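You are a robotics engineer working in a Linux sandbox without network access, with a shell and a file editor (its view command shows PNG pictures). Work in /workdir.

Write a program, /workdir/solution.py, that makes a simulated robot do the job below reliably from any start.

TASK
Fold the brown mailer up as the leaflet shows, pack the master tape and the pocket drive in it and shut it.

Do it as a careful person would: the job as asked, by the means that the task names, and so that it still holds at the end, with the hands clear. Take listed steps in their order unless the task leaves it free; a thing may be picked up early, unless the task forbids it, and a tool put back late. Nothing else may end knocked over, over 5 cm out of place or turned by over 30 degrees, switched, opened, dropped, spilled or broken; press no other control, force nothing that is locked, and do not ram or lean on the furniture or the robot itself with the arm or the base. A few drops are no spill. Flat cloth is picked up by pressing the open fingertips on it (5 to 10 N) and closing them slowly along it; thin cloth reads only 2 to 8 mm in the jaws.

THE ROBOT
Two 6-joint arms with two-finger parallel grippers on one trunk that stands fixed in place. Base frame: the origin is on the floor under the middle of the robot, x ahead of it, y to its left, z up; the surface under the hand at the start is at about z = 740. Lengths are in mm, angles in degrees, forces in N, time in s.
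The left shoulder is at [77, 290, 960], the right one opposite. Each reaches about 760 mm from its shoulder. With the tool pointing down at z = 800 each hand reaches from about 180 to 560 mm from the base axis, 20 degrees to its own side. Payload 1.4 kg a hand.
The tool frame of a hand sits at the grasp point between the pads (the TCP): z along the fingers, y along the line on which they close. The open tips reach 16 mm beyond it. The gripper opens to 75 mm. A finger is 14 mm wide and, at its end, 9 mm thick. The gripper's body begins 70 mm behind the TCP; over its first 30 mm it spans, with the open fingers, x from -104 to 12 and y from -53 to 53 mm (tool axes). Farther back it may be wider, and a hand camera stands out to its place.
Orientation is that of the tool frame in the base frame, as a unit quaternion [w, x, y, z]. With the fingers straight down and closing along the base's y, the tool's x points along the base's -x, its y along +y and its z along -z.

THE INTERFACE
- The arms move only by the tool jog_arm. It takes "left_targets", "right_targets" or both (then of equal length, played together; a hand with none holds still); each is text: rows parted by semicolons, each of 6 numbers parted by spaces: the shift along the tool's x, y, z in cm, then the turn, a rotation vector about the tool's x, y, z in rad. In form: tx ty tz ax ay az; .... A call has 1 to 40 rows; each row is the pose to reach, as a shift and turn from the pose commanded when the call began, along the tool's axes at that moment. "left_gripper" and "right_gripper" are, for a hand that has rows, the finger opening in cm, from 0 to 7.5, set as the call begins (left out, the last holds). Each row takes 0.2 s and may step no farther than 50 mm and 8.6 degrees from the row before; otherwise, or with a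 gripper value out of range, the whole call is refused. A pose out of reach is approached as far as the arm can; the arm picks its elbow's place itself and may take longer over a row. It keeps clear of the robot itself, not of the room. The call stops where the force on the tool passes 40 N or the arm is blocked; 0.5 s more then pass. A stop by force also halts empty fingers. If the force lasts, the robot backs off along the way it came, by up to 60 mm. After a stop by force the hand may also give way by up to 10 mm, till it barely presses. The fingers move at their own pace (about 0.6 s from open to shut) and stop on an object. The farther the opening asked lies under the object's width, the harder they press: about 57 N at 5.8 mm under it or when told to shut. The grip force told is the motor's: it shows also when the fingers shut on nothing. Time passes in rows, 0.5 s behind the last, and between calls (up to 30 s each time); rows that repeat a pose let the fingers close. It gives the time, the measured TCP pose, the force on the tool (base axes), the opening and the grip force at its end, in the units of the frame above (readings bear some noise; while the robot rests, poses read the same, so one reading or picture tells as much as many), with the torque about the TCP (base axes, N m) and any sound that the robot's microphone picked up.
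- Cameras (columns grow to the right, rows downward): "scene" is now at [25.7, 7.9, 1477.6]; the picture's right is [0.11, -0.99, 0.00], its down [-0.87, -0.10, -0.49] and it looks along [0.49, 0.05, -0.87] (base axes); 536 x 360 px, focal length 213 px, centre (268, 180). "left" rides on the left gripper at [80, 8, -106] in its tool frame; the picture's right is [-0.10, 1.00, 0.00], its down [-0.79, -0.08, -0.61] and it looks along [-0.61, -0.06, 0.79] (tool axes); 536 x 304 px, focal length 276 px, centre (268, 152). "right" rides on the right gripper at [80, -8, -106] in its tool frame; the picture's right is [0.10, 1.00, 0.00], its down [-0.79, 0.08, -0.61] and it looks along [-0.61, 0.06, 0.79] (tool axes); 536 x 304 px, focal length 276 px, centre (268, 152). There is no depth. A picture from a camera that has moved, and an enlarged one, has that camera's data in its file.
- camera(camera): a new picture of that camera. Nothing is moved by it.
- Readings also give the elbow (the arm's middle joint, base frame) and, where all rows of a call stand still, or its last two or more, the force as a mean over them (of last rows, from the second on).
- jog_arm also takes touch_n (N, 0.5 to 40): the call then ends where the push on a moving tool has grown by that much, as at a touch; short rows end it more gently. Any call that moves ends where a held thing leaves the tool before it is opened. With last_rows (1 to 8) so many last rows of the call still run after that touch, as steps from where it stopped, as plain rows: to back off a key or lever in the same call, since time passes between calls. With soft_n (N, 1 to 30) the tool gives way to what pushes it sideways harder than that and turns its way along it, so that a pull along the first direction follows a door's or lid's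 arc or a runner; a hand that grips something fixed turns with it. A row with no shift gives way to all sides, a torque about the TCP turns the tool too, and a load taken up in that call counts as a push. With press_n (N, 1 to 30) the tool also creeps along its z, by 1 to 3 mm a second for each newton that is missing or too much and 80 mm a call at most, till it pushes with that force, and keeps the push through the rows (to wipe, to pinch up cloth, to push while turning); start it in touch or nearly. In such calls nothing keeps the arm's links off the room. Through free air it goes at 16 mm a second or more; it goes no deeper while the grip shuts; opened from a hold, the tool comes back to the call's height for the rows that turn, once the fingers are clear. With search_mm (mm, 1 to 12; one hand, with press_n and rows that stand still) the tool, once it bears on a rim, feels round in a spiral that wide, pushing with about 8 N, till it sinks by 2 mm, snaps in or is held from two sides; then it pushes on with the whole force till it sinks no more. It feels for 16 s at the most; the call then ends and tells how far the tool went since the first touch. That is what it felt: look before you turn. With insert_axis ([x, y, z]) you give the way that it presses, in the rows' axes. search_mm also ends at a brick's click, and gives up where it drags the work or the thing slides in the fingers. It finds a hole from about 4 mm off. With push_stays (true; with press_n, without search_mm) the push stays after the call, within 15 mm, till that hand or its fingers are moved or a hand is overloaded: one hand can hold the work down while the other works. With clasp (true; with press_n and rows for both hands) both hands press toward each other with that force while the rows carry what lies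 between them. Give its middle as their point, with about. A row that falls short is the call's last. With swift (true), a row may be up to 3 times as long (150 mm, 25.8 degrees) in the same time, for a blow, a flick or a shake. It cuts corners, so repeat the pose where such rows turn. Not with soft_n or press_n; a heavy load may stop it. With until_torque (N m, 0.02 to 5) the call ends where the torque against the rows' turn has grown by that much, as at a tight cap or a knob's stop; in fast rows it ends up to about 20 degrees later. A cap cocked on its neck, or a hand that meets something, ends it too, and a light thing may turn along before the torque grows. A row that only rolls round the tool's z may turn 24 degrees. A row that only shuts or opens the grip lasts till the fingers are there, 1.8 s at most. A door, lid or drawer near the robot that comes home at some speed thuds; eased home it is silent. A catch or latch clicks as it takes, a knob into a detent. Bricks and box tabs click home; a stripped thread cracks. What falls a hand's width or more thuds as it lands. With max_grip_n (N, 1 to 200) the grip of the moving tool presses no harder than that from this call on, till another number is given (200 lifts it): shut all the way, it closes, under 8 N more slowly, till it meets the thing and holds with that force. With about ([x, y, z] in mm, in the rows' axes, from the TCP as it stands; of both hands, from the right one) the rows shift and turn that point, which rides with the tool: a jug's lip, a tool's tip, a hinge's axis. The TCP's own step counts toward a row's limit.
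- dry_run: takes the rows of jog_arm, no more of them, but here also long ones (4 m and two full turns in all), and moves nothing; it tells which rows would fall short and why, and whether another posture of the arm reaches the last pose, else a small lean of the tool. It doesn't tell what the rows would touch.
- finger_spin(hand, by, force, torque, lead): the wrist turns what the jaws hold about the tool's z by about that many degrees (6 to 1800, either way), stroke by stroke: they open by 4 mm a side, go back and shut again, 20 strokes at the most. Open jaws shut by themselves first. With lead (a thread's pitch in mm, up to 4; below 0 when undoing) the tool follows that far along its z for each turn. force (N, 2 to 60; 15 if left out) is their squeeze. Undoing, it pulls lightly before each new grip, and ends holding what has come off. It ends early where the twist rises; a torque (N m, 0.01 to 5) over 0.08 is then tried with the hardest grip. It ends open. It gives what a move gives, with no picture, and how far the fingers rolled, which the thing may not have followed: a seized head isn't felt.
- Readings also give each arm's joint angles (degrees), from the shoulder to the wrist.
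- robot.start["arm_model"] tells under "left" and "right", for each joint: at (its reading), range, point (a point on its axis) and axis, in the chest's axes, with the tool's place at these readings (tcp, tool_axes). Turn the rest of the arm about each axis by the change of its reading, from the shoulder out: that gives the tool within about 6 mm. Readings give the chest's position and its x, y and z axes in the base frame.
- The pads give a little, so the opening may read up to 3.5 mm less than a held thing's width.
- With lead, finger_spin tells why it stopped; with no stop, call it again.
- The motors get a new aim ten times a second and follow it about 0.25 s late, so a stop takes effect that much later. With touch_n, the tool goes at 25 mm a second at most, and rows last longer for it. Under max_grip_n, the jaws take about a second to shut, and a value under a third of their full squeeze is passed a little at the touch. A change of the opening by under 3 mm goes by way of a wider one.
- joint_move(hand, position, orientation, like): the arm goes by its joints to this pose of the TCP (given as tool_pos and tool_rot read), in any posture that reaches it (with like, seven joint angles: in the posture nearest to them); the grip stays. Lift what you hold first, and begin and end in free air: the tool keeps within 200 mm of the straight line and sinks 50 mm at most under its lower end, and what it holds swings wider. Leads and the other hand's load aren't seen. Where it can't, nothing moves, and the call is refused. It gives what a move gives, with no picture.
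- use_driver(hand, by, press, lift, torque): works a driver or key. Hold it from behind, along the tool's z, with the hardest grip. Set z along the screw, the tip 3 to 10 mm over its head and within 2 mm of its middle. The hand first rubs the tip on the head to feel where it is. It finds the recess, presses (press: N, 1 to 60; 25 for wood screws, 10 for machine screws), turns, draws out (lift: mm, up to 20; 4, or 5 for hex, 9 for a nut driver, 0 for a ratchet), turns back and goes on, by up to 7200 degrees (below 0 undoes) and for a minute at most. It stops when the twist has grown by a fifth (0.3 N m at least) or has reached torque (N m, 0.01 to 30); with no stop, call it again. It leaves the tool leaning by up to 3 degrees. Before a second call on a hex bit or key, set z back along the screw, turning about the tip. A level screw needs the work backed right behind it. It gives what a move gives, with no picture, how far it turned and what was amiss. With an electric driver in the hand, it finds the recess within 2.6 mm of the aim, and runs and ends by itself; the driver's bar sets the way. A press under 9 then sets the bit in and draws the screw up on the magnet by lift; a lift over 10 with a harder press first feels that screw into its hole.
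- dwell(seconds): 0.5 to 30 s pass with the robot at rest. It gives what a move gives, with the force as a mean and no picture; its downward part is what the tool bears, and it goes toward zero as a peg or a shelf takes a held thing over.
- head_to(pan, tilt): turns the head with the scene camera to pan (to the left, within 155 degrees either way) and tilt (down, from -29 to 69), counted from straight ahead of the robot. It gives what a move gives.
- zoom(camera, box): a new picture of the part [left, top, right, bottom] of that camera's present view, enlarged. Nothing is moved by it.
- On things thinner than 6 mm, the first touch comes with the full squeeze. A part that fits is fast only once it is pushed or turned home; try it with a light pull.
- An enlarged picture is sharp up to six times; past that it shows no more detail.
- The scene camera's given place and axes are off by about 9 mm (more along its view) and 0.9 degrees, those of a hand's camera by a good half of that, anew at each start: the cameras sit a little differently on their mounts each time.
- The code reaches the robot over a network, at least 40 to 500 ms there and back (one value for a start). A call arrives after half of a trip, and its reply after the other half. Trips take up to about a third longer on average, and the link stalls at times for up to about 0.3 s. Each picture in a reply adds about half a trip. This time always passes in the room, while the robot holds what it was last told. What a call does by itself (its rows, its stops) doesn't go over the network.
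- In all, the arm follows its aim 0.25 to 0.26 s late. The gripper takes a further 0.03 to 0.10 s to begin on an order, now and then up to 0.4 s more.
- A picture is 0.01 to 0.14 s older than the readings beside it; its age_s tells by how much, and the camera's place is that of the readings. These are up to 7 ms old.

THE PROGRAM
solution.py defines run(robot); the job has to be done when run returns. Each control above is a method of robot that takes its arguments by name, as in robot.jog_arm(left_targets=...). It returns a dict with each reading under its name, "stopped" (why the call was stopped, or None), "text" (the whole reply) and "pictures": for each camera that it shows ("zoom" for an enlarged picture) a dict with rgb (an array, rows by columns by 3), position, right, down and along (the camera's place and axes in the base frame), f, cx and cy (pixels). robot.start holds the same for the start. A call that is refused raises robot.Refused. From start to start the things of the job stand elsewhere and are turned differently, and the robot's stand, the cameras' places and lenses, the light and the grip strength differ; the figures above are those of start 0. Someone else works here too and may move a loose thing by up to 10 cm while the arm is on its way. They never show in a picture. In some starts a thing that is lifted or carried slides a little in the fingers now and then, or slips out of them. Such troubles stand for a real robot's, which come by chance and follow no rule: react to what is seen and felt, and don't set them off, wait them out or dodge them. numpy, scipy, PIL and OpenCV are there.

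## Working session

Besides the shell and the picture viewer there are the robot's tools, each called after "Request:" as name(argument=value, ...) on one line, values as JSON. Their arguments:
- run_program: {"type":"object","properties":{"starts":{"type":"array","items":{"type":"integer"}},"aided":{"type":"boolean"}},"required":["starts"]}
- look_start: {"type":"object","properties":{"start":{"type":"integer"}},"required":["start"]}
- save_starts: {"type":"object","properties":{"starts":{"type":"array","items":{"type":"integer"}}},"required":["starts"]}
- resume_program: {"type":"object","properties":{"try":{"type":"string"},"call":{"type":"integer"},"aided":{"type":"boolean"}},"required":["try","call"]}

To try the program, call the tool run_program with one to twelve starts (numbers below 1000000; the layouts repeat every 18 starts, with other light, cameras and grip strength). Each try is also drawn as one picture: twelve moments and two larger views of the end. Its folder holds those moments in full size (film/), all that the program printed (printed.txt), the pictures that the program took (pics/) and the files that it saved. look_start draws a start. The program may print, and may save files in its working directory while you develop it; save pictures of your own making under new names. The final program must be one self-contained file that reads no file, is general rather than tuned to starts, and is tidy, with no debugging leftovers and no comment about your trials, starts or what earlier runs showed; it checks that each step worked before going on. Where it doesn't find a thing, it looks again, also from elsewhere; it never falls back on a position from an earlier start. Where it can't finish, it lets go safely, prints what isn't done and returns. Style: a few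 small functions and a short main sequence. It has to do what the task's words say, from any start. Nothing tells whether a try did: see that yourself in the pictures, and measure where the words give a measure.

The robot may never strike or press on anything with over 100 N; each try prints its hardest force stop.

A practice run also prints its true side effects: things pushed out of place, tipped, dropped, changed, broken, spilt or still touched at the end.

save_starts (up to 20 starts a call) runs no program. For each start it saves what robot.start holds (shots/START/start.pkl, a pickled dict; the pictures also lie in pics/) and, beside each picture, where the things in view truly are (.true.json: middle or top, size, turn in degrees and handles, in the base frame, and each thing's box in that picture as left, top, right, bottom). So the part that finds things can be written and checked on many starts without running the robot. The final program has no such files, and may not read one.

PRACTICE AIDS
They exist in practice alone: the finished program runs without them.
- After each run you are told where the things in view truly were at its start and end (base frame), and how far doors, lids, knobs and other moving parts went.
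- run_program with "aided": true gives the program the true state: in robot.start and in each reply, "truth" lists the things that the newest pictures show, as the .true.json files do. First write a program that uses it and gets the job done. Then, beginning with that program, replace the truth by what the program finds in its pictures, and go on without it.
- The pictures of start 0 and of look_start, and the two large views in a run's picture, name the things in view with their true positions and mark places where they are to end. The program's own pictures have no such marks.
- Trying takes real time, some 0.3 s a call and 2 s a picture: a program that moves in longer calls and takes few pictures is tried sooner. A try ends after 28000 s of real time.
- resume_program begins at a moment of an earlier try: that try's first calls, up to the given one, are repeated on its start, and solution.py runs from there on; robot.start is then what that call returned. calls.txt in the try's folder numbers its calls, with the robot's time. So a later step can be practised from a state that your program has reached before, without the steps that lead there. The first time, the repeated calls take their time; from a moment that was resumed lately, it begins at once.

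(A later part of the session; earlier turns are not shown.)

Request:
run_program(starts=[1008,1009,1010,1011,1012,1013,1014,1015,1016,1017,1018,1019], aided=false)

```text
start 1008: the program ran to its end; ended at 872 s after 401 calls; force stops 0; side effects: none; picture: runs/058_start1008/film.png
truly, at the start (base frame, mm): brown mailer middle [476.0, 83.0, 742.0], turned -16.0 degrees; master tape middle [398.0, -150.0, 748.0], turned 117.0 degrees; brown mailer inside top [477.0, 87.0, 743.0], turned -16.0 degrees; pocket drive middle [524.0, -165.0, 748.0], turned 25.0 degrees; green synth lead middle [378.0, 462.0, 743.0]; red synth lead middle [378.0, 551.0, 743.0]; green plug middle [473.0, 441.0, 746.0], turned -90.0 degrees; green plug middle [473.0, 483.0, 746.0], turned -90.0 degrees; brown mailer front wall middle [454.0, 4.0, 742.0], turned to -0.0 degrees (shut 90.0, open 0.0); red plug middle [473.0, 530.0, 746.0], turned -90.0 degrees; brown mailer left front ear middle [355.0, 33.0, 742.0], turned to -0.0 degrees (shut 90.0, open 0.0); red plug middle [473.0, 572.0, 746.0], turned -90.0 degrees; brown mailer left lid wing middle [429.0, 265.0, 742.0], turned to -0.0 degrees (shut 90.0, open 0.0); white plug middle [474.0, 619.0, 746.0], turned -90.0 degrees; brown mailer right front ear middle [553.0, -22.0, 742.0], turned to -0.0 degrees (shut 90.0, open 0.0); brown mailer left outer wall middle [366.0, 114.0, 742.0], turned to -0.0 degrees (shut 90.0, open 0.0)
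truly, at the end (base frame, mm): brown mailer middle [396.0, 12.0, 741.0], turned -91.0 degrees; brown mailer inside top [400.0, 12.0, 743.0], turned -91.0 degrees; brown mailer left wall top middle [398.0, 93.0, 803.0], turned to 80.7 degrees (shut 90.0, open 0.0); brown mailer left front ear middle [369.0, 93.0, 771.0], turned to 89.8 degrees (shut 90.0, open 0.0); brown mailer left outer wall middle [398.0, 96.0, 772.0], turned to 89.6 degrees (shut 90.0, open 0.0); brown mailer left inner wall middle [398.0, 89.0, 774.0], turned to 98.5 degrees (shut 90.0, open 0.0); brown mailer left lid wing middle [399.0, 80.0, 778.0], turned to 101.0 degrees (shut 90.0, open 0.0); brown mailer right wall top middle [394.0, -68.0, 803.0], turned to 81.1 degrees (shut 90.0, open 0.0); brown mailer left back ear middle [426.0, 92.0, 770.0], turned to 89.5 degrees (shut 90.0, open 0.0); brown mailer right front ear middle [365.0, -67.0, 771.0], turned to 89.8 degrees (shut 90.0, open 0.0); brown mailer right outer wall middle [394.0, -71.0, 772.0], turned to 89.6 degrees (shut 90.0, open 0.0); brown mailer right inner wall middle [394.0, -64.0, 774.0], turned to 98.2 degrees (shut 90.0, open 0.0); green synth lead middle [378.0, 462.0, 743.0]; brown mailer right lid wing middle [396.0, -55.0, 778.0], turned to 101.1 degrees (shut 90.0, open 0.0); brown mailer lid middle [396.0, 12.0, 800.0], turned to 91.7 degrees (shut 90.0, open 0.0); green plug middle [473.0, 441.0, 746.0], turned -90.0 degrees
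truly, parts that move: brown mailer front wall turns from 90 (shut) to 0 (open) degrees: -0 at the start, -0.2 to 145.8 on the way, 89.4 at the end; brown mailer left front ear turns from 90 (shut) to 0 (open) degrees: -0 at the start, -20.7 to 169.9 on the way, 89.8 at the end; brown mailer left lid wing turns from 90 (shut) to 0 (open) degrees: -0 at the start, -22.6 to 172 on the way, 101 at the end; brown mailer right front ear turns from 90 (shut) to 0 (open) degrees: -0 at the start, -20.7 to 169.7 on the way, 89.8 at the end; brown mailer left outer wall turns from 90 (shut) to 0 (open) degrees: -0 at the start, -0 to 90.4 on the way, 89.6 at the end; brown mailer left back ear turns from 90 (shut) to 0 (open) degrees: -0 at the start, -0.8 to 148.7 on the way, 89.5 at the end; brown mailer left inner wall turns from 90 (shut) to 0 (open) degrees: -0 at the start, -0 to 110.7 on the way, 98.5 at the end; brown mailer left wall top turns from 90 (shut) to 0 (open) degrees: -0 at the start, -0 to 97.5 on the way, 80.7 at the end
Setback: the fingers missed the master tape
The mailer is folded, packed and shut.

start 1009: the program ran to its end; ended at 722 s after 316 calls; force stops 0; side effects: none; picture: runs/058_start1009/film.png
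truly, at the start (base frame, mm): brown mailer middle [296.0, 113.0, 742.0], turned 178.0 degrees; master tape middle [210.0, -247.0, 748.0], turned 146.0 degrees; brown mailer inside top [296.0, 109.0, 743.0], turned 178.0 degrees; pocket drive middle [340.0, -332.0, 748.0], turned -95.0 degrees; green plug middle [323.0, 441.0, 746.0], turned -90.0 degrees; green plug middle [323.0, 483.0, 746.0], turned -90.0 degrees; green synth lead middle [228.0, 462.0, 743.0]; brown mailer tuck flap middle [287.0, -126.0, 742.0], turned to 0.0 degrees (shut 90.0, open 0.0); red plug middle [323.0, 530.0, 746.0], turned -90.0 degrees; red synth lead middle [228.0, 551.0, 743.0]; red plug middle [323.0, 572.0, 746.0], turned -90.0 degrees; brown mailer left lid wing middle [384.0, -53.0, 742.0], turned to -0.0 degrees (shut 90.0, open 0.0); brown mailer lid middle [290.0, -49.0, 742.0], turned to -0.0 degrees (shut 90.0, open 0.0); white plug middle [324.0, 619.0, 746.0], turned -90.0 degrees; brown mailer right lid wing middle [196.0, -46.0, 742.0], turned to 0.0 degrees (shut 90.0, open 0.0); brown mailer front wall middle [299.0, 195.0, 742.0], turned to -0.0 degrees (shut 90.0, open 0.0)
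truly, at the end (base frame, mm): brown mailer middle [339.0, 12.0, 741.0], turned -85.0 degrees; master tape middle [210.0, -247.0, 748.0], turned 146.0 degrees; brown mailer inside top [343.0, 13.0, 743.0], turned -85.0 degrees; pocket drive middle [331.0, -364.0, 748.0], turned -96.0 degrees; brown mailer left lid wing middle [407.0, 113.0, 840.0], turned to -3.8 degrees (shut 90.0, open 0.0); brown mailer left inner wall middle [324.0, 193.0, 742.0], turned to 0.4 degrees (shut 90.0, open 0.0); brown mailer right inner wall middle [354.0, -168.0, 742.0], turned to -0.0 degrees (shut 90.0, open 0.0); brown mailer left wall top middle [327.0, 160.0, 742.0], turned to 0.3 degrees (shut 90.0, open 0.0); brown mailer right lid wing middle [421.0, -75.0, 840.0], turned to 0.2 degrees (shut 90.0, open 0.0); brown mailer right wall top middle [351.0, -135.0, 742.0], turned to 0.0 degrees (shut 90.0, open 0.0); brown mailer left back ear middle [382.0, 104.0, 777.0], turned to 70.1 degrees (shut 90.0, open 0.0); brown mailer left outer wall middle [329.0, 126.0, 742.0], turned to 0.0 degrees (shut 90.0, open 0.0); brown mailer left front ear middle [302.0, 87.0, 772.0], turned to 96.9 degrees (shut 90.0, open 0.0); green plug middle [323.0, 441.0, 746.0], turned -90.0 degrees; brown mailer right outer wall middle [348.0, -101.0, 742.0], turned to 0.5 degrees (shut 90.0, open 0.0); brown mailer right front ear middle [314.0, -67.0, 772.0], turned to 97.1 degrees (shut 90.0, open 0.0)
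truly, parts that move: brown mailer tuck flap turns from 90 (shut) to 0 (open) degrees: 0 at the start, -5.8 to 2.6 on the way, 0.3 at the end; brown mailer left lid wing turns from 90 (shut) to 0 (open) degrees: -0 at the start, -14.2 to 61.1 on the way, -3.8 at the end; brown mailer lid turns from 90 (shut) to 0 (open) degrees: -0 at the start, -3.4 to 88.5 on the way, 48.7 at the end; brown mailer right lid wing turns from 90 (shut) to 0 (open) degrees: 0 at the start, 0 to 0.4 on the way, 0.2 at the end; brown mailer front wall turns from 90 (shut) to 0 (open) degrees: -0 at the start, -0 to 146.4 on the way, 86.3 at the end; brown mailer left front ear turns from 90 (shut) to 0 (open) degrees: -0 at the start, -22.4 to 169.2 on the way, 96.9 at the end; brown mailer right front ear turns from 90 (shut) to 0 (open) degrees: -0 at the start, -22.4 to 169.3 on the way, 97.1 at the end; brown mailer left outer wall turns from 90 (shut) to 0 (open) degrees: -0 at the start, -0.1 to 1 on the way, 0 at the end
Setback: the mailer is not to be made out
Setback: the mailer is not to be made out
Setback: the mailer is not to be made out
Setback: the fingers missed the lid
Setback: the mailer is not to be made out
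Stopped: could not fold the right wall. Not done: fold its walls; pack the master tape and the pocket drive; shut the lid.

start 1010: the program ran to its end; ended at 1011 s after 425 calls; force stops 0; side effects: none; picture: runs/058_start1010/film.png
truly, at the start (base frame, mm): brown mailer middle [425.0, 170.0, 742.0], turned -146.0 degrees; master tape middle [354.0, -300.0, 748.0], turned 8.0 degrees; brown mailer inside top [427.0, 167.0, 743.0], turned -146.0 degrees; pocket drive middle [643.0, -224.0, 748.0], turned -132.0 degrees; brown mailer right outer wall middle [330.0, 107.0, 742.0], turned to -0.0 degrees (shut 90.0, open 0.0); brown mailer right front ear middle [295.0, 180.0, 742.0], turned to -0.0 degrees (shut 90.0, open 0.0); brown mailer right wall top middle [302.0, 88.0, 742.0], turned to -0.0 degrees (shut 90.0, open 0.0); brown mailer right inner wall middle [274.0, 70.0, 742.0], turned to -0.0 degrees (shut 90.0, open 0.0); brown mailer right back ear middle [384.0, 47.0, 742.0], turned to -0.0 degrees (shut 90.0, open 0.0); brown mailer front wall middle [379.0, 238.0, 742.0], turned to -0.0 degrees (shut 90.0, open 0.0); brown mailer back wall middle [470.0, 102.0, 742.0], turned to -0.1 degrees (shut 90.0, open 0.0); brown mailer right lid wing middle [437.0, -17.0, 742.0], turned to -0.0 degrees (shut 90.0, open 0.0); brown mailer left front ear middle [465.0, 294.0, 742.0], turned to -0.0 degrees (shut 90.0, open 0.0); brown mailer left outer wall middle [519.0, 234.0, 742.0], turned to -0.0 degrees (shut 90.0, open 0.0); brown mailer lid middle [515.0, 35.0, 742.0], turned to -0.0 degrees (shut 90.0, open 0.0); brown mailer left back ear middle [555.0, 160.0, 742.0], turned to -0.0 degrees (shut 90.0, open 0.0)
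truly, at the end (base frame, mm): brown mailer middle [403.0, 21.0, 741.0], turned -93.0 degrees; brown mailer inside top [407.0, 20.0, 743.0], turned -93.0 degrees; brown mailer left wall top middle [406.0, 101.0, 803.0], turned to 79.6 degrees (shut 90.0, open 0.0); brown mailer left front ear middle [377.0, 102.0, 771.0], turned to 89.7 degrees (shut 90.0, open 0.0); brown mailer left outer wall middle [406.0, 104.0, 772.0], turned to 89.6 degrees (shut 90.0, open 0.0); brown mailer left inner wall middle [406.0, 97.0, 774.0], turned to 99.6 degrees (shut 90.0, open 0.0); brown mailer left lid wing middle [407.0, 88.0, 778.0], turned to 101.0 degrees (shut 90.0, open 0.0); brown mailer left back ear middle [435.0, 99.0, 770.0], turned to 89.5 degrees (shut 90.0, open 0.0); brown mailer right wall top middle [399.0, -60.0, 803.0], turned to 80.2 degrees (shut 90.0, open 0.0); green synth lead middle [378.0, 462.0, 743.0]; brown mailer right front ear middle [370.0, -58.0, 771.0], turned to 89.8 degrees (shut 90.0, open 0.0); brown mailer right outer wall middle [399.0, -63.0, 772.0], turned to 89.6 degrees (shut 90.0, open 0.0); brown mailer right inner wall middle [399.0, -56.0, 774.0], turned to 99.0 degrees (shut 90.0, open 0.0); brown mailer right lid wing middle [401.0, -50.0, 778.0], turned to 92.5 degrees (shut 90.0, open 0.0); brown mailer lid middle [403.0, 21.0, 800.0], turned to 91.9 degrees (shut 90.0, open 0.0); brown mailer right back ear middle [427.0, -61.0, 770.0], turned to 89.5 degrees (shut 90.0, open 0.0)
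truly, parts that move: brown mailer right outer wall turns from 90 (shut) to 0 (open) degrees: -0 at the start, -0.1 to 90.4 on the way, 89.6 at the end; brown mailer right front ear turns from 90 (shut) to 0 (open) degrees: -0 at the start, -17.1 to 169.9 on the way, 89.8 at the end; brown mailer right wall top turns from 90 (shut) to 0 (open) degrees: -0 at the start, -0.3 to 96.7 on the way, 80.2 at the end; brown mailer right inner wall turns from 90 (shut) to 0 (open) degrees: -0 at the start, -0 to 111.6 on the way, 99 at the end; brown mailer right back ear turns from 90 (shut) to 0 (open) degrees: -0 at the start, -0.9 to 140.9 on the way, 89.5 at the end; brown mailer front wall turns from 90 (shut) to 0 (open) degrees: -0 at the start, -0 to 144.3 on the way, 89.7 at the end; brown mailer back wall turns from 90 (shut) to 0 (open) degrees: -0.1 at the start, -0.1 to 92.1 on the way, 90.7 at the end; brown mailer right lid wing turns from 90 (shut) to 0 (open) degrees: -0 at the start, -0.4 to 172 on the way, 92.5 at the end
The mailer is folded, packed and shut.

start 1011: the program ran to its end; ended at 1234 s after 528 calls; force stops 0; side effects: none; picture: runs/058_start1011/film.png
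truly, at the start (base frame, mm): brown mailer middle [311.0, 96.0, 742.0], turned 54.0 degrees; master tape middle [423.0, -137.0, 748.0], turned -99.0 degrees; brown mailer inside top [308.0, 98.0, 743.0], turned 54.0 degrees; pocket drive middle [607.0, 62.0, 748.0], turned -12.0 degrees; brown mailer right outer wall middle [378.0, 187.0, 742.0], turned to -0.0 degrees (shut 90.0, open 0.0); brown mailer right back ear middle [306.0, 226.0, 742.0], turned to -0.0 degrees (shut 90.0, open 0.0); brown mailer right wall top middle [398.0, 215.0, 742.0], turned to -0.0 degrees (shut 90.0, open 0.0); brown mailer right inner wall middle [418.0, 241.0, 742.0], turned to -0.0 degrees (shut 90.0, open 0.0); brown mailer back wall middle [245.0, 144.0, 742.0], turned to -0.1 degrees (shut 90.0, open 0.0); brown mailer right front ear middle [436.0, 131.0, 742.0], turned to 0.0 degrees (shut 90.0, open 0.0); brown mailer right lid wing middle [236.0, 268.0, 742.0], turned to -0.0 degrees (shut 90.0, open 0.0); brown mailer front wall middle [377.0, 47.0, 742.0], turned to -0.0 degrees (shut 90.0, open 0.0); brown mailer lid middle [180.0, 192.0, 742.0], turned to -0.0 degrees (shut 90.0, open 0.0); brown mailer left front ear middle [315.0, -35.0, 742.0], turned to -0.0 degrees (shut 90.0, open 0.0); brown mailer left inner wall middle [204.0, -50.0, 742.0], turned to -0.0 degrees (shut 90.0, open 0.0); brown mailer left wall top middle [223.0, -24.0, 742.0], turned to -0.0 degrees (shut 90.0, open 0.0)
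truly, at the end (base frame, mm): brown mailer middle [393.0, 15.0, 741.0], turned -90.0 degrees; brown mailer inside top [397.0, 15.0, 743.0], turned -90.0 degrees; brown mailer left wall top middle [393.0, 95.0, 803.0], turned to 80.0 degrees (shut 90.0, open 0.0); brown mailer left outer wall middle [393.0, 98.0, 772.0], turned to 89.6 degrees (shut 90.0, open 0.0); brown mailer left inner wall middle [393.0, 91.0, 774.0], turned to 99.2 degrees (shut 90.0, open 0.0); brown mailer left lid wing middle [395.0, 82.0, 778.0], turned to 100.9 degrees (shut 90.0, open 0.0); mailer leaflet middle [460.0, 471.0, 873.0], turned -42.0 degrees; brown mailer right wall top middle [392.0, -66.0, 803.0], turned to 80.4 degrees (shut 90.0, open 0.0); brown mailer left back ear middle [422.0, 95.0, 770.0], turned to 89.5 degrees (shut 90.0, open 0.0); brown mailer right outer wall middle [392.0, -69.0, 772.0], turned to 89.6 degrees (shut 90.0, open 0.0); brown mailer right inner wall middle [392.0, -62.0, 774.0], turned to 98.8 degrees (shut 90.0, open 0.0); brown mailer right lid wing middle [394.0, -53.0, 778.0], turned to 102.6 degrees (shut 90.0, open 0.0); brown mailer right back ear middle [421.0, -66.0, 770.0], turned to 89.5 degrees (shut 90.0, open 0.0); brown mailer lid middle [393.0, 15.0, 800.0], turned to 91.6 degrees (shut 90.0, open 0.0); brown mailer front wall middle [341.0, 15.0, 772.0], turned to 89.4 degrees (shut 90.0, open 0.0); brown mailer tuck flap middle [344.0, 15.0, 771.0], turned to 87.9 degrees (shut 90.0, open 0.0)
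truly, parts that move: brown mailer right outer wall turns from 90 (shut) to 0 (open) degrees: -0 at the start, -0.1 to 90.4 on the way, 89.6 at the end; brown mailer right back ear turns from 90 (shut) to 0 (open) degrees: -0 at the start, -1.4 to 141.2 on the way, 89.5 at the end; brown mailer right wall top turns from 90 (shut) to 0 (open) degrees: -0 at the start, -0.4 to 97.3 on the way, 80.4 at the end; brown mailer right inner wall turns from 90 (shut) to 0 (open) degrees: -0 at the start, -0.1 to 110.9 on the way, 98.8 at the end; brown mailer back wall turns from 90 (shut) to 0 (open) degrees: -0.1 at the start, -0.1 to 91.4 on the way, 91 at the end; brown mailer right front ear turns from 90 (shut) to 0 (open) degrees: 0 at the start, -17.6 to 167 on the way, 89.6 at the end; brown mailer right lid wing turns from 90 (shut) to 0 (open) degrees: -0 at the start, -0.9 to 172 on the way, 102.6 at the end; brown mailer front wall turns from 90 (shut) to 0 (open) degrees: -0 at the start, -0 to 144.5 on the way, 89.4 at the end
The mailer is folded, packed and shut.

start 1012: the program ran to its end; ended at 829 s after 398 calls; force stops 0; side effects: none; picture: runs/058_start1012/film.png
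truly, at the start (base frame, mm): brown mailer middle [279.0, 92.0, 741.0], turned -73.0 degrees; master tape middle [237.0, -158.0, 748.0], turned -5.0 degrees; brown mailer inside top [283.0, 93.0, 743.0], turned -73.0 degrees; pocket drive middle [297.0, -307.0, 748.0], turned -138.0 degrees; brown mailer back wall middle [358.0, 115.0, 741.0], turned to -0.0 degrees (shut 90.0, open 0.0); brown mailer left back ear middle [327.0, 213.0, 741.0], turned to 0.0 degrees (shut 90.0, open 0.0); brown mailer left outer wall middle [247.0, 201.0, 741.0], turned to -0.0 degrees (shut 90.0, open 0.0); brown mailer front wall middle [201.0, 68.0, 741.0], turned to 0.0 degrees (shut 90.0, open 0.0); brown mailer right back ear middle [386.0, 16.0, 741.0], turned to 0.0 degrees (shut 90.0, open 0.0); brown mailer right outer wall middle [312.0, -18.0, 741.0], turned to -0.0 degrees (shut 90.0, open 0.0); brown mailer lid middle [435.0, 138.0, 741.0], turned to -0.0 degrees (shut 90.0, open 0.0); brown mailer right inner wall middle [331.0, -82.0, 741.0], turned to -0.0 degrees (shut 90.0, open 0.0); brown mailer left wall top middle [237.0, 233.0, 741.0], turned to -0.0 degrees (shut 90.0, open 0.0); brown mailer left front ear middle [173.0, 167.0, 741.0], turned to -0.0 degrees (shut 90.0, open 0.0); brown mailer left lid wing middle [408.0, 228.0, 741.0], turned to 0.0 degrees (shut 90.0, open 0.0); brown mailer right front ear middle [232.0, -30.0, 741.0], turned to -0.0 degrees (shut 90.0, open 0.0)
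truly, at the end (base frame, mm): brown mailer middle [401.0, 24.0, 741.0], turned -88.0 degrees; brown mailer inside top [405.0, 25.0, 743.0], turned -88.0 degrees; brown mailer left wall top middle [397.0, 105.0, 803.0], turned to 81.2 degrees (shut 90.0, open 0.0); brown mailer left outer wall middle [397.0, 108.0, 772.0], turned to 89.6 degrees (shut 90.0, open 0.0); brown mailer left inner wall middle [397.0, 101.0, 774.0], turned to 98.1 degrees (shut 90.0, open 0.0); green plug middle [373.0, 441.0, 746.0], turned -90.0 degrees; brown mailer left lid wing middle [402.0, 92.0, 778.0], turned to 101.4 degrees (shut 90.0, open 0.0); brown mailer right wall top middle [404.0, -56.0, 803.0], turned to 80.3 degrees (shut 90.0, open 0.0); brown mailer left back ear middle [427.0, 106.0, 771.0], turned to 89.4 degrees (shut 90.0, open 0.0); green synth lead middle [278.0, 462.0, 743.0]; brown mailer right front ear middle [376.0, -57.0, 770.0], turned to 89.5 degrees (shut 90.0, open 0.0); brown mailer right outer wall middle [404.0, -59.0, 772.0], turned to 89.6 degrees (shut 90.0, open 0.0); brown mailer right inner wall middle [404.0, -52.0, 774.0], turned to 98.9 degrees (shut 90.0, open 0.0); green plug middle [373.0, 483.0, 746.0], turned -90.0 degrees; brown mailer right lid wing middle [407.0, -43.0, 778.0], turned to 100.1 degrees (shut 90.0, open 0.0); brown mailer right back ear middle [433.0, -54.0, 771.0], turned to 89.4 degrees (shut 90.0, open 0.0)
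truly, parts that move: brown mailer back wall turns from 90 (shut) to 0 (open) degrees: -0 at the start, -0 to 91.7 on the way, 88.6 at the end; brown mailer left back ear turns from 90 (shut) to 0 (open) degrees: 0 at the start, -1.4 to 149.2 on the way, 89.4 at the end; brown mailer left outer wall turns from 90 (shut) to 0 (open) degrees: -0 at the start, -0 to 90.4 on the way, 89.6 at the end; brown mailer front wall turns from 90 (shut) to 0 (open) degrees: 0 at the start, 0 to 144.5 on the way, 91.3 at the end; brown mailer right back ear turns from 90 (shut) to 0 (open) degrees: 0 at the start, -1.4 to 145 on the way, 89.4 at the end; brown mailer right outer wall turns from 90 (shut) to 0 (open) degrees: -0 at the start, -0.1 to 90.4 on the way, 89.6 at the end; brown mailer lid turns from 90 (shut) to 0 (open) degrees: -0 at the start, -4.5 to 94.2 on the way, 94.1 at the end; brown mailer right inner wall turns from 90 (shut) to 0 (open) degrees: -0 at the start, -0 to 111.2 on the way, 98.9 at the end
The mailer is folded, packed and shut.

start 1013: the program ran to its end; ended at 1017 s after 450 calls; force stops 0; side effects: none; picture: runs/058_start1013/film.png
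truly, at the start (base frame, mm): brown mailer middle [426.0, 34.0, 741.0], turned -124.0 degrees; master tape middle [277.0, -155.0, 750.0], turned 156.0 degrees; brown mailer inside top [429.0, 31.0, 743.0], turned -124.0 degrees; pocket drive middle [412.0, -221.0, 748.0], turned 120.0 degrees; brown mailer right inner wall middle [324.0, -115.0, 741.0], turned to -0.0 degrees (shut 90.0, open 0.0); brown mailer right wall top middle [343.0, -88.0, 742.0], turned to -0.0 degrees (shut 90.0, open 0.0); brown mailer right back ear middle [435.0, -96.0, 741.0], turned to 0.0 degrees (shut 90.0, open 0.0); brown mailer right outer wall middle [362.0, -60.0, 742.0], turned to 0.0 degrees (shut 90.0, open 0.0); brown mailer right lid wing middle [507.0, -136.0, 741.0], turned to 0.0 degrees (shut 90.0, open 0.0); green synth lead middle [328.0, 512.0, 743.0]; brown mailer right front ear middle [302.0, -5.0, 741.0], turned to -0.0 degrees (shut 90.0, open 0.0); green plug middle [423.0, 491.0, 746.0], turned -90.0 degrees; green plug middle [423.0, 533.0, 746.0], turned -90.0 degrees; red synth lead middle [328.0, 601.0, 743.0]; brown mailer back wall middle [494.0, -13.0, 741.0], turned to -0.0 degrees (shut 90.0, open 0.0); red plug middle [423.0, 580.0, 746.0], turned -90.0 degrees
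truly, at the end (base frame, mm): brown mailer middle [325.0, -3.0, 741.0], turned -85.0 degrees; brown mailer inside top [329.0, -2.0, 743.0], turned -85.0 degrees; brown mailer left wall top middle [318.0, 77.0, 803.0], turned to 80.1 degrees (shut 90.0, open 0.0); brown mailer right wall top middle [333.0, -83.0, 803.0], turned to 80.1 degrees (shut 90.0, open 0.0); brown mailer right front ear middle [300.0, -85.0, 773.0], turned to 89.9 degrees (shut 90.0, open 0.0); brown mailer left outer wall middle [318.0, 80.0, 772.0], turned to 89.6 degrees (shut 90.0, open 0.0); brown mailer right outer wall middle [333.0, -86.0, 772.0], turned to 89.6 degrees (shut 90.0, open 0.0); brown mailer left inner wall middle [318.0, 73.0, 774.0], turned to 99.1 degrees (shut 90.0, open 0.0); brown mailer left back ear middle [346.0, 80.0, 770.0], turned to 89.5 degrees (shut 90.0, open 0.0); brown mailer right inner wall middle [332.0, -79.0, 774.0], turned to 99.2 degrees (shut 90.0, open 0.0); brown mailer left front ear middle [285.0, 74.0, 773.0], turned to 89.9 degrees (shut 90.0, open 0.0); brown mailer left lid wing middle [320.0, 65.0, 778.0], turned to 101.4 degrees (shut 90.0, open 0.0); brown mailer right lid wing middle [333.0, -71.0, 778.0], turned to 99.8 degrees (shut 90.0, open 0.0); brown mailer right back ear middle [361.0, -80.0, 770.0], turned to 89.5 degrees (shut 90.0, open 0.0); brown mailer lid middle [326.0, -3.0, 800.0], turned to 91.4 degrees (shut 90.0, open 0.0); green synth lead middle [328.0, 512.0, 743.0]
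truly, parts that move: brown mailer right inner wall turns from 90 (shut) to 0 (open) degrees: -0 at the start, -0 to 112.4 on the way, 99.2 at the end; brown mailer right wall top turns from 90 (shut) to 0 (open) degrees: -0 at the start, -0.3 to 96.2 on the way, 80.1 at the end; brown mailer right back ear turns from 90 (shut) to 0 (open) degrees: 0 at the start, -0.9 to 146.4 on the way, 89.5 at the end; brown mailer right outer wall turns from 90 (shut) to 0 (open) degrees: 0 at the start, -0.1 to 90.4 on the way, 89.6 at the end; brown mailer right lid wing turns from 90 (shut) to 0 (open) degrees: 0 at the start, -0.9 to 172 on the way, 99.8 at the end; brown mailer right front ear turns from 90 (shut) to 0 (open) degrees: -0 at the start, -17.1 to 169.2 on the way, 89.9 at the end; brown mailer back wall turns from 90 (shut) to 0 (open) degrees: -0 at the start, -0 to 91.4 on the way, 91.3 at the end; brown mailer left front ear turns from 90 (shut) to 0 (open) degrees: -0 at the start, -17.1 to 169.6 on the way, 89.9 at the end
The mailer is folded, packed and shut.

start 1014: the program ran to its end; ended at 826 s after 374 calls; force stops 0; side effects: none; picture: runs/058_start1014/film.png
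truly, at the start (base frame, mm): brown mailer middle [357.0, 153.0, 741.0], turned -126.0 degrees; master tape middle [305.0, -124.0, 748.0], turned -37.0 degrees; brown mailer inside top [360.0, 150.0, 743.0], turned -126.0 degrees; pocket drive middle [491.0, -264.0, 748.0], turned -94.0 degrees; brown mailer right outer wall middle [289.0, 61.0, 741.0], turned to -0.0 degrees (shut 90.0, open 0.0); brown mailer right front ear middle [231.0, 118.0, 741.0], turned to -0.0 degrees (shut 90.0, open 0.0); brown mailer right wall top middle [269.0, 34.0, 741.0], turned to -0.0 degrees (shut 90.0, open 0.0); brown mailer front wall middle [291.0, 201.0, 741.0], turned to 0.0 degrees (shut 90.0, open 0.0); brown mailer right back ear middle [361.0, 22.0, 741.0], turned to 0.0 degrees (shut 90.0, open 0.0); brown mailer back wall middle [423.0, 104.0, 741.0], turned to -0.0 degrees (shut 90.0, open 0.0); brown mailer right inner wall middle [250.0, 7.0, 741.0], turned to -0.0 degrees (shut 90.0, open 0.0); brown mailer right lid wing middle [432.0, -20.0, 741.0], turned to 0.0 degrees (shut 90.0, open 0.0); brown mailer left outer wall middle [425.0, 245.0, 741.0], turned to -0.0 degrees (shut 90.0, open 0.0); brown mailer left front ear middle [353.0, 283.0, 741.0], turned to -0.0 degrees (shut 90.0, open 0.0); brown mailer lid middle [488.0, 56.0, 741.0], turned to -0.0 degrees (shut 90.0, open 0.0); brown mailer left back ear middle [483.0, 187.0, 741.0], turned to 0.0 degrees (shut 90.0, open 0.0)
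truly, at the end (base frame, mm): brown mailer middle [391.0, 24.0, 741.0], turned -91.0 degrees; brown mailer inside top [395.0, 24.0, 743.0], turned -91.0 degrees; brown mailer left wall top middle [392.0, 104.0, 803.0], turned to 79.6 degrees (shut 90.0, open 0.0); brown mailer left front ear middle [363.0, 104.0, 771.0], turned to 89.5 degrees (shut 90.0, open 0.0); brown mailer left outer wall middle [392.0, 107.0, 772.0], turned to 89.6 degrees (shut 90.0, open 0.0); brown mailer left inner wall middle [392.0, 100.0, 774.0], turned to 99.6 degrees (shut 90.0, open 0.0); brown mailer left lid wing middle [393.0, 92.0, 778.0], turned to 100.9 degrees (shut 90.0, open 0.0); brown mailer left back ear middle [420.0, 104.0, 770.0], turned to 89.5 degrees (shut 90.0, open 0.0); brown mailer right wall top middle [390.0, -56.0, 803.0], turned to 79.8 degrees (shut 90.0, open 0.0); brown mailer right outer wall middle [390.0, -60.0, 772.0], turned to 89.6 degrees (shut 90.0, open 0.0); brown mailer right inner wall middle [390.0, -52.0, 774.0], turned to 99.4 degrees (shut 90.0, open 0.0); brown mailer right lid wing middle [392.0, -47.0, 778.0], turned to 93.2 degrees (shut 90.0, open 0.0); brown mailer right back ear middle [418.0, -56.0, 770.0], turned to 89.5 degrees (shut 90.0, open 0.0); green plug middle [373.0, 491.0, 746.0], turned -90.0 degrees; brown mailer lid middle [391.0, 24.0, 800.0], turned to 91.8 degrees (shut 90.0, open 0.0); brown mailer front wall middle [339.0, 25.0, 772.0], turned to 89.6 degrees (shut 90.0, open 0.0)
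truly, parts that move: brown mailer right outer wall turns from 90 (shut) to 0 (open) degrees: -0 at the start, -0.1 to 90.4 on the way, 89.6 at the end; brown mailer right front ear turns from 90 (shut) to 0 (open) degrees: -0 at the start, -16.9 to 169.5 on the way, 89.5 at the end; brown mailer right wall top turns from 90 (shut) to 0 (open) degrees: -0 at the start, -0.4 to 95.3 on the way, 79.8 at the end; brown mailer front wall turns from 90 (shut) to 0 (open) degrees: 0 at the start, 0 to 144.3 on the way, 89.6 at the end; brown mailer right back ear turns from 90 (shut) to 0 (open) degrees: 0 at the start, -1.5 to 145.2 on the way, 89.5 at the end; brown mailer back wall turns from 90 (shut) to 0 (open) degrees: -0 at the start, -0 to 91.4 on the way, 90.8 at the end; brown mailer right inner wall turns from 90 (shut) to 0 (open) degrees: -0 at the start, -0.1 to 112 on the way, 99.4 at the end; brown mailer right lid wing turns from 90 (shut) to 0 (open) degrees: 0 at the start, -0.6 to 170.3 on the way, 93.2 at the end
The mailer is folded, packed and shut.

start 1015: the program ran to its end; ended at 811 s after 391 calls; force stops 0; side effects: none; picture: runs/058_start1015/film.png
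truly, at the start (base frame, mm): brown mailer middle [436.0, 99.0, 742.0], turned 4.0 degrees; master tape middle [427.0, -185.0, 748.0], turned 63.0 degrees; brown mailer inside top [436.0, 103.0, 743.0], turned 4.0 degrees; pocket drive middle [292.0, -99.0, 748.0], turned -133.0 degrees; brown mailer left outer wall middle [322.0, 90.0, 742.0], turned to -0.0 degrees (shut 90.0, open 0.0); brown mailer left back ear middle [328.0, 172.0, 742.0], turned to -0.0 degrees (shut 90.0, open 0.0); brown mailer left wall top middle [289.0, 88.0, 742.0], turned to -0.0 degrees (shut 90.0, open 0.0); brown mailer left inner wall middle [256.0, 85.0, 742.0], turned to -0.0 degrees (shut 90.0, open 0.0); brown mailer left lid wing middle [330.0, 254.0, 742.0], turned to -0.0 degrees (shut 90.0, open 0.0); brown mailer left front ear middle [340.0, 11.0, 742.0], turned to -0.0 degrees (shut 90.0, open 0.0); brown mailer back wall middle [430.0, 181.0, 742.0], turned to -0.0 degrees (shut 90.0, open 0.0); brown mailer lid middle [424.0, 261.0, 742.0], turned to 0.0 degrees (shut 90.0, open 0.0); brown mailer front wall middle [442.0, 18.0, 742.0], turned to -0.0 degrees (shut 90.0, open 0.0); brown mailer right back ear middle [532.0, 187.0, 742.0], turned to -0.0 degrees (shut 90.0, open 0.0); brown mailer tuck flap middle [418.0, 337.0, 741.0], turned to 0.0 degrees (shut 90.0, open 0.0); brown mailer right outer wall middle [550.0, 108.0, 742.0], turned to -0.0 degrees (shut 90.0, open 0.0)
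truly, at the end (base frame, mm): brown mailer middle [401.0, 19.0, 741.0], turned -91.0 degrees; brown mailer inside top [405.0, 19.0, 743.0], turned -91.0 degrees; brown mailer left wall top middle [402.0, 99.0, 803.0], turned to 80.4 degrees (shut 90.0, open 0.0); brown mailer left front ear middle [373.0, 100.0, 771.0], turned to 89.5 degrees (shut 90.0, open 0.0); brown mailer left outer wall middle [402.0, 102.0, 772.0], turned to 89.6 degrees (shut 90.0, open 0.0); brown mailer left inner wall middle [402.0, 95.0, 774.0], turned to 98.8 degrees (shut 90.0, open 0.0); brown mailer left lid wing middle [403.0, 87.0, 778.0], turned to 100.6 degrees (shut 90.0, open 0.0); brown mailer right wall top middle [399.0, -61.0, 803.0], turned to 80.1 degrees (shut 90.0, open 0.0); brown mailer left back ear middle [430.0, 99.0, 770.0], turned to 89.5 degrees (shut 90.0, open 0.0); green synth lead middle [328.0, 462.0, 743.0]; brown mailer right front ear middle [370.0, -61.0, 771.0], turned to 89.5 degrees (shut 90.0, open 0.0); green plug middle [423.0, 441.0, 746.0], turned -90.0 degrees; brown mailer right outer wall middle [399.0, -65.0, 772.0], turned to 89.6 degrees (shut 90.0, open 0.0); brown mailer right inner wall middle [399.0, -57.0, 774.0], turned to 99.1 degrees (shut 90.0, open 0.0); brown mailer right lid wing middle [401.0, -53.0, 778.0], turned to 89.5 degrees (shut 90.0, open 0.0); brown mailer right back ear middle [428.0, -62.0, 770.0], turned to 89.5 degrees (shut 90.0, open 0.0)
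truly, parts that move: brown mailer left outer wall turns from 90 (shut) to 0 (open) degrees: -0 at the start, -0 to 90.4 on the way, 89.6 at the end; brown mailer left back ear turns from 90 (shut) to 0 (open) degrees: -0 at the start, -0.5 to 148.9 on the way, 89.5 at the end; brown mailer left wall top turns from 90 (shut) to 0 (open) degrees: -0 at the start, -0 to 96.8 on the way, 80.4 at the end; brown mailer left inner wall turns from 90 (shut) to 0 (open) degrees: -0 at the start, -0 to 111.9 on the way, 98.8 at the end; brown mailer left lid wing turns from 90 (shut) to 0 (open) degrees: -0 at the start, -24.8 to 172 on the way, 100.6 at the end; brown mailer left front ear turns from 90 (shut) to 0 (open) degrees: -0 at the start, -18.4 to 168.6 on the way, 89.5 at the end; brown mailer back wall turns from 90 (shut) to 0 (open) degrees: -0 at the start, -0 to 91.4 on the way, 91.1 at the end; brown mailer lid turns from 90 (shut) to 0 (open) degrees: 0 at the start, -4.3 to 91.6 on the way, 91.5 at the end
The mailer is folded, packed and shut.

start 1016: the program ran to its end; ended at 1017 s after 418 calls; force stops 0; side effects: none; picture: runs/058_start1016/film.png
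truly, at the start (base frame, mm): brown mailer middle [328.0, -68.0, 741.0], turned -126.0 degrees; master tape middle [487.0, -168.0, 751.0], turned -102.0 degrees; brown mailer inside top [331.0, -70.0, 743.0], turned -126.0 degrees; pocket drive middle [380.0, -296.0, 750.0], turned 22.0 degrees; brown mailer front wall middle [261.0, -20.0, 741.0], turned to 0.0 degrees (shut 90.0, open 0.0); brown mailer left front ear middle [322.0, 63.0, 741.0], turned to -0.0 degrees (shut 90.0, open 0.0); brown mailer right front ear middle [203.0, -104.0, 741.0], turned to -0.0 degrees (shut 90.0, open 0.0); brown mailer left outer wall middle [394.0, 25.0, 741.0], turned to 0.0 degrees (shut 90.0, open 0.0); brown mailer left wall top middle [414.0, 53.0, 741.0], turned to 0.0 degrees (shut 90.0, open 0.0); brown mailer right outer wall middle [262.0, -160.0, 741.0], turned to -0.0 degrees (shut 90.0, open 0.0); brown mailer back wall middle [395.0, -115.0, 741.0], turned to -0.0 degrees (shut 90.0, open 0.0); brown mailer right inner wall middle [223.0, -215.0, 741.0], turned to -0.0 degrees (shut 90.0, open 0.0); brown mailer right back ear middle [334.0, -198.0, 741.0], turned to -0.0 degrees (shut 90.0, open 0.0); brown mailer right wall top middle [242.0, -188.0, 741.0], turned to -0.0 degrees (shut 90.0, open 0.0); brown mailer left inner wall middle [433.0, 79.0, 741.0], turned to 0.0 degrees (shut 90.0, open 0.0); brown mailer left back ear middle [453.0, -31.0, 741.0], turned to 0.0 degrees (shut 90.0, open 0.0)
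truly, at the end (base frame, mm): brown mailer middle [378.0, 11.0, 741.0], turned -90.0 degrees; master tape middle [376.0, 14.0, 767.0], turned -89.0 degrees; brown mailer inside top [382.0, 11.0, 743.0], turned -90.0 degrees; green plug middle [373.0, 391.0, 746.0], turned -90.0 degrees; brown mailer left wall top middle [377.0, 91.0, 803.0], turned to 80.8 degrees (shut 90.0, open 0.0); green synth lead middle [278.0, 412.0, 743.0]; brown mailer right wall top middle [378.0, -69.0, 803.0], turned to 78.6 degrees (shut 90.0, open 0.0); brown mailer left front ear middle [348.0, 91.0, 771.0], turned to 89.8 degrees (shut 90.0, open 0.0); brown mailer left outer wall middle [377.0, 95.0, 772.0], turned to 89.6 degrees (shut 90.0, open 0.0); brown mailer left inner wall middle [377.0, 88.0, 774.0], turned to 98.4 degrees (shut 90.0, open 0.0); green plug middle [373.0, 433.0, 746.0], turned -90.0 degrees; brown mailer left lid wing middle [379.0, 79.0, 778.0], turned to 102.2 degrees (shut 90.0, open 0.0); brown mailer left back ear middle [406.0, 92.0, 770.0], turned to 89.5 degrees (shut 90.0, open 0.0); brown mailer right outer wall middle [378.0, -72.0, 772.0], turned to 89.7 degrees (shut 90.0, open 0.0); brown mailer right inner wall middle [378.0, -65.0, 774.0], turned to 100.6 degrees (shut 90.0, open 0.0); brown mailer right lid wing middle [380.0, -56.0, 778.0], turned to 101.1 degrees (shut 90.0, open 0.0)
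truly, parts that move: brown mailer front wall turns from 90 (shut) to 0 (open) degrees: 0 at the start, 0 to 145.9 on the way, 89.6 at the end; brown mailer left front ear turns from 90 (shut) to 0 (open) degrees: -0 at the start, -20.6 to 169.1 on the way, 89.8 at the end; brown mailer right front ear turns from 90 (shut) to 0 (open) degrees: -0 at the start, -20.6 to 168.4 on the way, 89.8 at the end; brown mailer left outer wall turns from 90 (shut) to 0 (open) degrees: 0 at the start, -0.1 to 90.4 on the way, 89.6 at the end; brown mailer left wall top turns from 90 (shut) to 0 (open) degrees: 0 at the start, 0 to 97.5 on the way, 80.8 at the end; brown mailer right outer wall turns from 90 (shut) to 0 (open) degrees: -0 at the start, -0.1 to 90.7 on the way, 89.7 at the end; brown mailer back wall turns from 90 (shut) to 0 (open) degrees: -0 at the start, -0 to 91.4 on the way, 90.8 at the end; brown mailer right inner wall turns from 90 (shut) to 0 (open) degrees: -0 at the start, -0.1 to 111.2 on the way, 100.6 at the end
The mailer is folded, packed and shut.

start 1017: the program ran to its end; ended at 785 s after 396 calls; force stops 0; side effects: none; picture: runs/058_start1017/film.png
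truly, at the start (base frame, mm): brown mailer middle [417.0, 43.0, 742.0], turned -104.0 degrees; master tape middle [460.0, -287.0, 748.0], turned -110.0 degrees; brown mailer inside top [421.0, 42.0, 743.0], turned -104.0 degrees; pocket drive middle [560.0, -127.0, 750.0], turned 159.0 degrees; brown mailer front wall middle [338.0, 63.0, 742.0], turned to 0.0 degrees (shut 90.0, open 0.0); brown mailer left front ear middle [364.0, 162.0, 742.0], turned to 0.0 degrees (shut 90.0, open 0.0); brown mailer right inner wall middle [373.0, -133.0, 742.0], turned to -0.0 degrees (shut 90.0, open 0.0); brown mailer left outer wall middle [445.0, 153.0, 742.0], turned to -0.0 degrees (shut 90.0, open 0.0); brown mailer right wall top middle [381.0, -101.0, 742.0], turned to -0.0 degrees (shut 90.0, open 0.0); brown mailer left wall top middle [454.0, 186.0, 742.0], turned to -0.0 degrees (shut 90.0, open 0.0); brown mailer right front ear middle [314.0, -37.0, 742.0], turned to -0.0 degrees (shut 90.0, open 0.0); brown mailer right outer wall middle [389.0, -68.0, 742.0], turned to -0.0 degrees (shut 90.0, open 0.0); brown mailer left inner wall middle [462.0, 218.0, 742.0], turned to -0.0 degrees (shut 90.0, open 0.0); brown mailer right back ear middle [470.0, -76.0, 742.0], turned to -0.0 degrees (shut 90.0, open 0.0); brown mailer back wall middle [497.0, 23.0, 742.0], turned to 0.0 degrees (shut 90.0, open 0.0); brown mailer left back ear middle [521.0, 122.0, 742.0], turned to -0.0 degrees (shut 90.0, open 0.0)
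truly, at the end (base frame, mm): brown mailer middle [392.0, 19.0, 741.0], turned -90.0 degrees; brown mailer inside top [396.0, 19.0, 743.0], turned -90.0 degrees; pocket drive middle [399.0, 22.0, 768.0], turned -90.0 degrees; brown mailer left wall top middle [392.0, 99.0, 803.0], turned to 79.4 degrees (shut 90.0, open 0.0); brown mailer left front ear middle [363.0, 98.0, 771.0], turned to 89.7 degrees (shut 90.0, open 0.0); brown mailer left outer wall middle [392.0, 102.0, 772.0], turned to 89.6 degrees (shut 90.0, open 0.0); brown mailer left inner wall middle [392.0, 95.0, 774.0], turned to 99.8 degrees (shut 90.0, open 0.0); brown mailer right wall top middle [393.0, -62.0, 803.0], turned to 80.2 degrees (shut 90.0, open 0.0); brown mailer left lid wing middle [394.0, 86.0, 778.0], turned to 102.3 degrees (shut 90.0, open 0.0); brown mailer left back ear middle [421.0, 99.0, 770.0], turned to 89.5 degrees (shut 90.0, open 0.0); brown mailer right front ear middle [364.0, -62.0, 771.0], turned to 89.8 degrees (shut 90.0, open 0.0); brown mailer right outer wall middle [393.0, -65.0, 772.0], turned to 89.6 degrees (shut 90.0, open 0.0); brown mailer right inner wall middle [393.0, -58.0, 774.0], turned to 99.0 degrees (shut 90.0, open 0.0); brown mailer right lid wing middle [394.0, -50.0, 778.0], turned to 99.4 degrees (shut 90.0, open 0.0); brown mailer right back ear middle [421.0, -61.0, 770.0], turned to 89.5 degrees (shut 90.0, open 0.0); brown mailer lid middle [393.0, 19.0, 800.0], turned to 91.8 degrees (shut 90.0, open 0.0)
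truly, parts that move: brown mailer front wall turns from 90 (shut) to 0 (open) degrees: 0 at the start, 0 to 144.8 on the way, 89.6 at the end; brown mailer left front ear turns from 90 (shut) to 0 (open) degrees: 0 at the start, -18.3 to 169.2 on the way, 89.7 at the end; brown mailer right inner wall turns from 90 (shut) to 0 (open) degrees: -0 at the start, -0.1 to 110.9 on the way, 99 at the end; brown mailer left outer wall turns from 90 (shut) to 0 (open) degrees: -0 at the start, -0.1 to 90.6 on the way, 89.6 at the end; brown mailer right wall top turns from 90 (shut) to 0 (open) degrees: -0 at the start, -0 to 96.8 on the way, 80.2 at the end; brown mailer left wall top turns from 90 (shut) to 0 (open) degrees: -0 at the start, -0.1 to 94.5 on the way, 79.4 at the end; brown mailer right front ear turns from 90 (shut) to 0 (open) degrees: -0 at the start, -18.3 to 169.9 on the way, 89.8 at the end; brown mailer right outer wall turns from 90 (shut) to 0 (open) degrees: -0 at the start, -0.1 to 90.4 on the way, 89.6 at the end
The mailer is folded, packed and shut.

start 1018: the program ran to its end; ended at 869 s after 390 calls; force stops 0; side effects: none; picture: runs/058_start1018/film.png
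truly, at the start (base frame, mm): brown mailer middle [430.0, 68.0, 742.0], turned -70.0 degrees; master tape middle [344.0, -147.0, 748.0], turned 101.0 degrees; brown mailer inside top [434.0, 69.0, 743.0], turned -70.0 degrees; pocket drive middle [567.0, -172.0, 748.0], turned -165.0 degrees; brown mailer right front ear middle [389.0, -56.0, 742.0], turned to -0.0 degrees (shut 90.0, open 0.0); brown mailer front wall middle [353.0, 40.0, 742.0], turned to -0.0 degrees (shut 90.0, open 0.0); brown mailer right wall top middle [480.0, -71.0, 742.0], turned to -0.0 degrees (shut 90.0, open 0.0); brown mailer right outer wall middle [469.0, -40.0, 742.0], turned to -0.0 degrees (shut 90.0, open 0.0); brown mailer right inner wall middle [491.0, -102.0, 742.0], turned to -0.0 degrees (shut 90.0, open 0.0); green synth lead middle [378.0, 462.0, 743.0]; red synth lead middle [378.0, 551.0, 743.0]; brown mailer right back ear middle [541.0, -2.0, 742.0], turned to -0.0 degrees (shut 90.0, open 0.0); brown mailer left front ear middle [320.0, 137.0, 742.0], turned to -0.0 degrees (shut 90.0, open 0.0); green plug middle [473.0, 441.0, 746.0], turned -90.0 degrees; green plug middle [473.0, 483.0, 746.0], turned -90.0 degrees; red plug middle [473.0, 530.0, 746.0], turned -90.0 degrees
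truly, at the end (base frame, mm): brown mailer middle [381.0, 0.0, 741.0], turned -93.0 degrees; brown mailer left wall top middle [385.0, 80.0, 803.0], turned to 80.0 degrees (shut 90.0, open 0.0); brown mailer right wall top middle [376.0, -80.0, 803.0], turned to 79.2 degrees (shut 90.0, open 0.0); brown mailer left front ear middle [357.0, 81.0, 770.0], turned to 89.7 degrees (shut 90.0, open 0.0); brown mailer left outer wall middle [385.0, 83.0, 772.0], turned to 89.6 degrees (shut 90.0, open 0.0); brown mailer left inner wall middle [385.0, 76.0, 774.0], turned to 99.2 degrees (shut 90.0, open 0.0); brown mailer right outer wall middle [376.0, -84.0, 772.0], turned to 89.6 degrees (shut 90.0, open 0.0); brown mailer left lid wing middle [388.0, 67.0, 778.0], turned to 100.3 degrees (shut 90.0, open 0.0); brown mailer right inner wall middle [376.0, -77.0, 774.0], turned to 100.0 degrees (shut 90.0, open 0.0); brown mailer left back ear middle [414.0, 78.0, 771.0], turned to 89.5 degrees (shut 90.0, open 0.0); brown mailer right lid wing middle [380.0, -69.0, 778.0], turned to 99.6 degrees (shut 90.0, open 0.0); brown mailer right back ear middle [405.0, -82.0, 771.0], turned to 89.5 degrees (shut 90.0, open 0.0); green synth lead middle [378.0, 462.0, 743.0]; green plug middle [473.0, 441.0, 746.0], turned -90.0 degrees; brown mailer lid middle [383.0, 0.0, 800.0], turned to 93.2 degrees (shut 90.0, open 0.0); brown mailer front wall middle [330.0, 3.0, 772.0], turned to 91.1 degrees (shut 90.0, open 0.0)
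truly, parts that move: brown mailer right front ear turns from 90 (shut) to 0 (open) degrees: -0 at the start, -17.7 to 169.1 on the way, 89.7 at the end; brown mailer front wall turns from 90 (shut) to 0 (open) degrees: -0 at the start, -0 to 144.6 on the way, 91.1 at the end; brown mailer right wall top turns from 90 (shut) to 0 (open) degrees: -0 at the start, -0.4 to 94.6 on the way, 79.2 at the end; brown mailer right outer wall turns from 90 (shut) to 0 (open) degrees: -0 at the start, -0.1 to 90.8 on the way, 89.6 at the end; brown mailer right inner wall turns from 90 (shut) to 0 (open) degrees: -0 at the start, -0.1 to 112 on the way, 100 at the end; brown mailer right back ear turns from 90 (shut) to 0 (open) degrees: -0 at the start, -0.2 to 150.6 on the way, 89.5 at the end; brown mailer left front ear turns from 90 (shut) to 0 (open) degrees: -0 at the start, -17.7 to 169 on the way, 89.7 at the end; brown mailer left inner wall turns from 90 (shut) to 0 (open) degrees: -0 at the start, -0.1 to 112.6 on the way, 99.2 at the end
The mailer is folded, packed and shut.

start 1019: the program ran to its end; ended at 810 s after 405 calls; force stops 0; side effects: none; picture: runs/058_start1019/film.png
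truly, at the start (base frame, mm): brown mailer middle [358.0, 9.0, 742.0], turned -103.0 degrees; master tape middle [479.0, -209.0, 748.0], turned -95.0 degrees; brown mailer inside top [362.0, 8.0, 743.0], turned -103.0 degrees; pocket drive middle [378.0, -212.0, 750.0], turned 63.0 degrees; brown mailer front wall middle [278.0, 27.0, 742.0], turned to -0.0 degrees (shut 90.0, open 0.0); brown mailer left front ear middle [301.0, 126.0, 742.0], turned to -0.0 degrees (shut 90.0, open 0.0); brown mailer right front ear middle [257.0, -74.0, 742.0], turned to -0.0 degrees (shut 90.0, open 0.0); brown mailer left outer wall middle [383.0, 120.0, 742.0], turned to -0.0 degrees (shut 90.0, open 0.0); brown mailer right inner wall middle [319.0, -168.0, 742.0], turned to -0.0 degrees (shut 90.0, open 0.0); brown mailer right outer wall middle [333.0, -102.0, 742.0], turned to 0.0 degrees (shut 90.0, open 0.0); brown mailer left wall top middle [390.0, 153.0, 742.0], turned to -0.0 degrees (shut 90.0, open 0.0); brown mailer back wall middle [438.0, -9.0, 741.0], turned to 0.0 degrees (shut 90.0, open 0.0); brown mailer right wall top middle [326.0, -135.0, 742.0], turned to -0.0 degrees (shut 90.0, open 0.0); brown mailer left back ear middle [459.0, 92.0, 741.0], turned to 0.0 degrees (shut 90.0, open 0.0); brown mailer left inner wall middle [397.0, 185.0, 742.0], turned to -0.0 degrees (shut 90.0, open 0.0); brown mailer right back ear middle [414.0, -109.0, 741.0], turned to 0.0 degrees (shut 90.0, open 0.0)
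truly, at the end (base frame, mm): brown mailer middle [388.0, 28.0, 741.0], turned -92.0 degrees; brown mailer left wall top middle [390.0, 109.0, 803.0], turned to 80.5 degrees (shut 90.0, open 0.0); brown mailer left front ear middle [361.0, 109.0, 771.0], turned to 89.8 degrees (shut 90.0, open 0.0); brown mailer left outer wall middle [391.0, 112.0, 772.0], turned to 89.6 degrees (shut 90.0, open 0.0); brown mailer left inner wall middle [390.0, 105.0, 774.0], turned to 98.8 degrees (shut 90.0, open 0.0); brown mailer left lid wing middle [392.0, 96.0, 778.0], turned to 101.4 degrees (shut 90.0, open 0.0); brown mailer left back ear middle [419.0, 107.0, 770.0], turned to 89.5 degrees (shut 90.0, open 0.0); brown mailer right wall top middle [385.0, -52.0, 803.0], turned to 80.5 degrees (shut 90.0, open 0.0); green synth lead middle [378.0, 462.0, 743.0]; brown mailer right outer wall middle [385.0, -55.0, 772.0], turned to 89.6 degrees (shut 90.0, open 0.0); brown mailer right inner wall middle [385.0, -48.0, 774.0], turned to 98.7 degrees (shut 90.0, open 0.0); brown mailer right lid wing middle [387.0, -39.0, 778.0], turned to 101.3 degrees (shut 90.0, open 0.0); brown mailer lid middle [388.0, 28.0, 800.0], turned to 91.7 degrees (shut 90.0, open 0.0); brown mailer right back ear middle [413.0, -53.0, 770.0], turned to 89.5 degrees (shut 90.0, open 0.0); brown mailer front wall middle [336.0, 30.0, 772.0], turned to 89.5 degrees (shut 90.0, open 0.0); brown mailer tuck flap middle [339.0, 30.0, 771.0], turned to 87.8 degrees (shut 90.0, open 0.0)
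truly, parts that move: brown mailer front wall turns from 90 (shut) to 0 (open) degrees: -0 at the start, -0 to 145 on the way, 89.5 at the end; brown mailer left front ear turns from 90 (shut) to 0 (open) degrees: -0 at the start, -18.6 to 169.5 on the way, 89.8 at the end; brown mailer right front ear turns from 90 (shut) to 0 (open) degrees: -0 at the start, -18.6 to 170.8 on the way, 89.8 at the end; brown mailer left outer wall turns from 90 (shut) to 0 (open) degrees: -0 at the start, -0.1 to 90.4 on the way, 89.6 at the end; brown mailer right inner wall turns from 90 (shut) to 0 (open) degrees: -0 at the start, -0.1 to 111.1 on the way, 98.7 at the end; brown mailer right outer wall turns from 90 (shut) to 0 (open) degrees: 0 at the start, -0.1 to 90.4 on the way, 89.6 at the end; brown mailer left wall top turns from 90 (shut) to 0 (open) degrees: -0 at the start, -0 to 97.2 on the way, 80.5 at the end; brown mailer back wall turns from 90 (shut) to 0 (open) degrees: 0 at the start, 0 to 91.4 on the way, 90.9 at the end
The mailer is folded, packed and shut.
```

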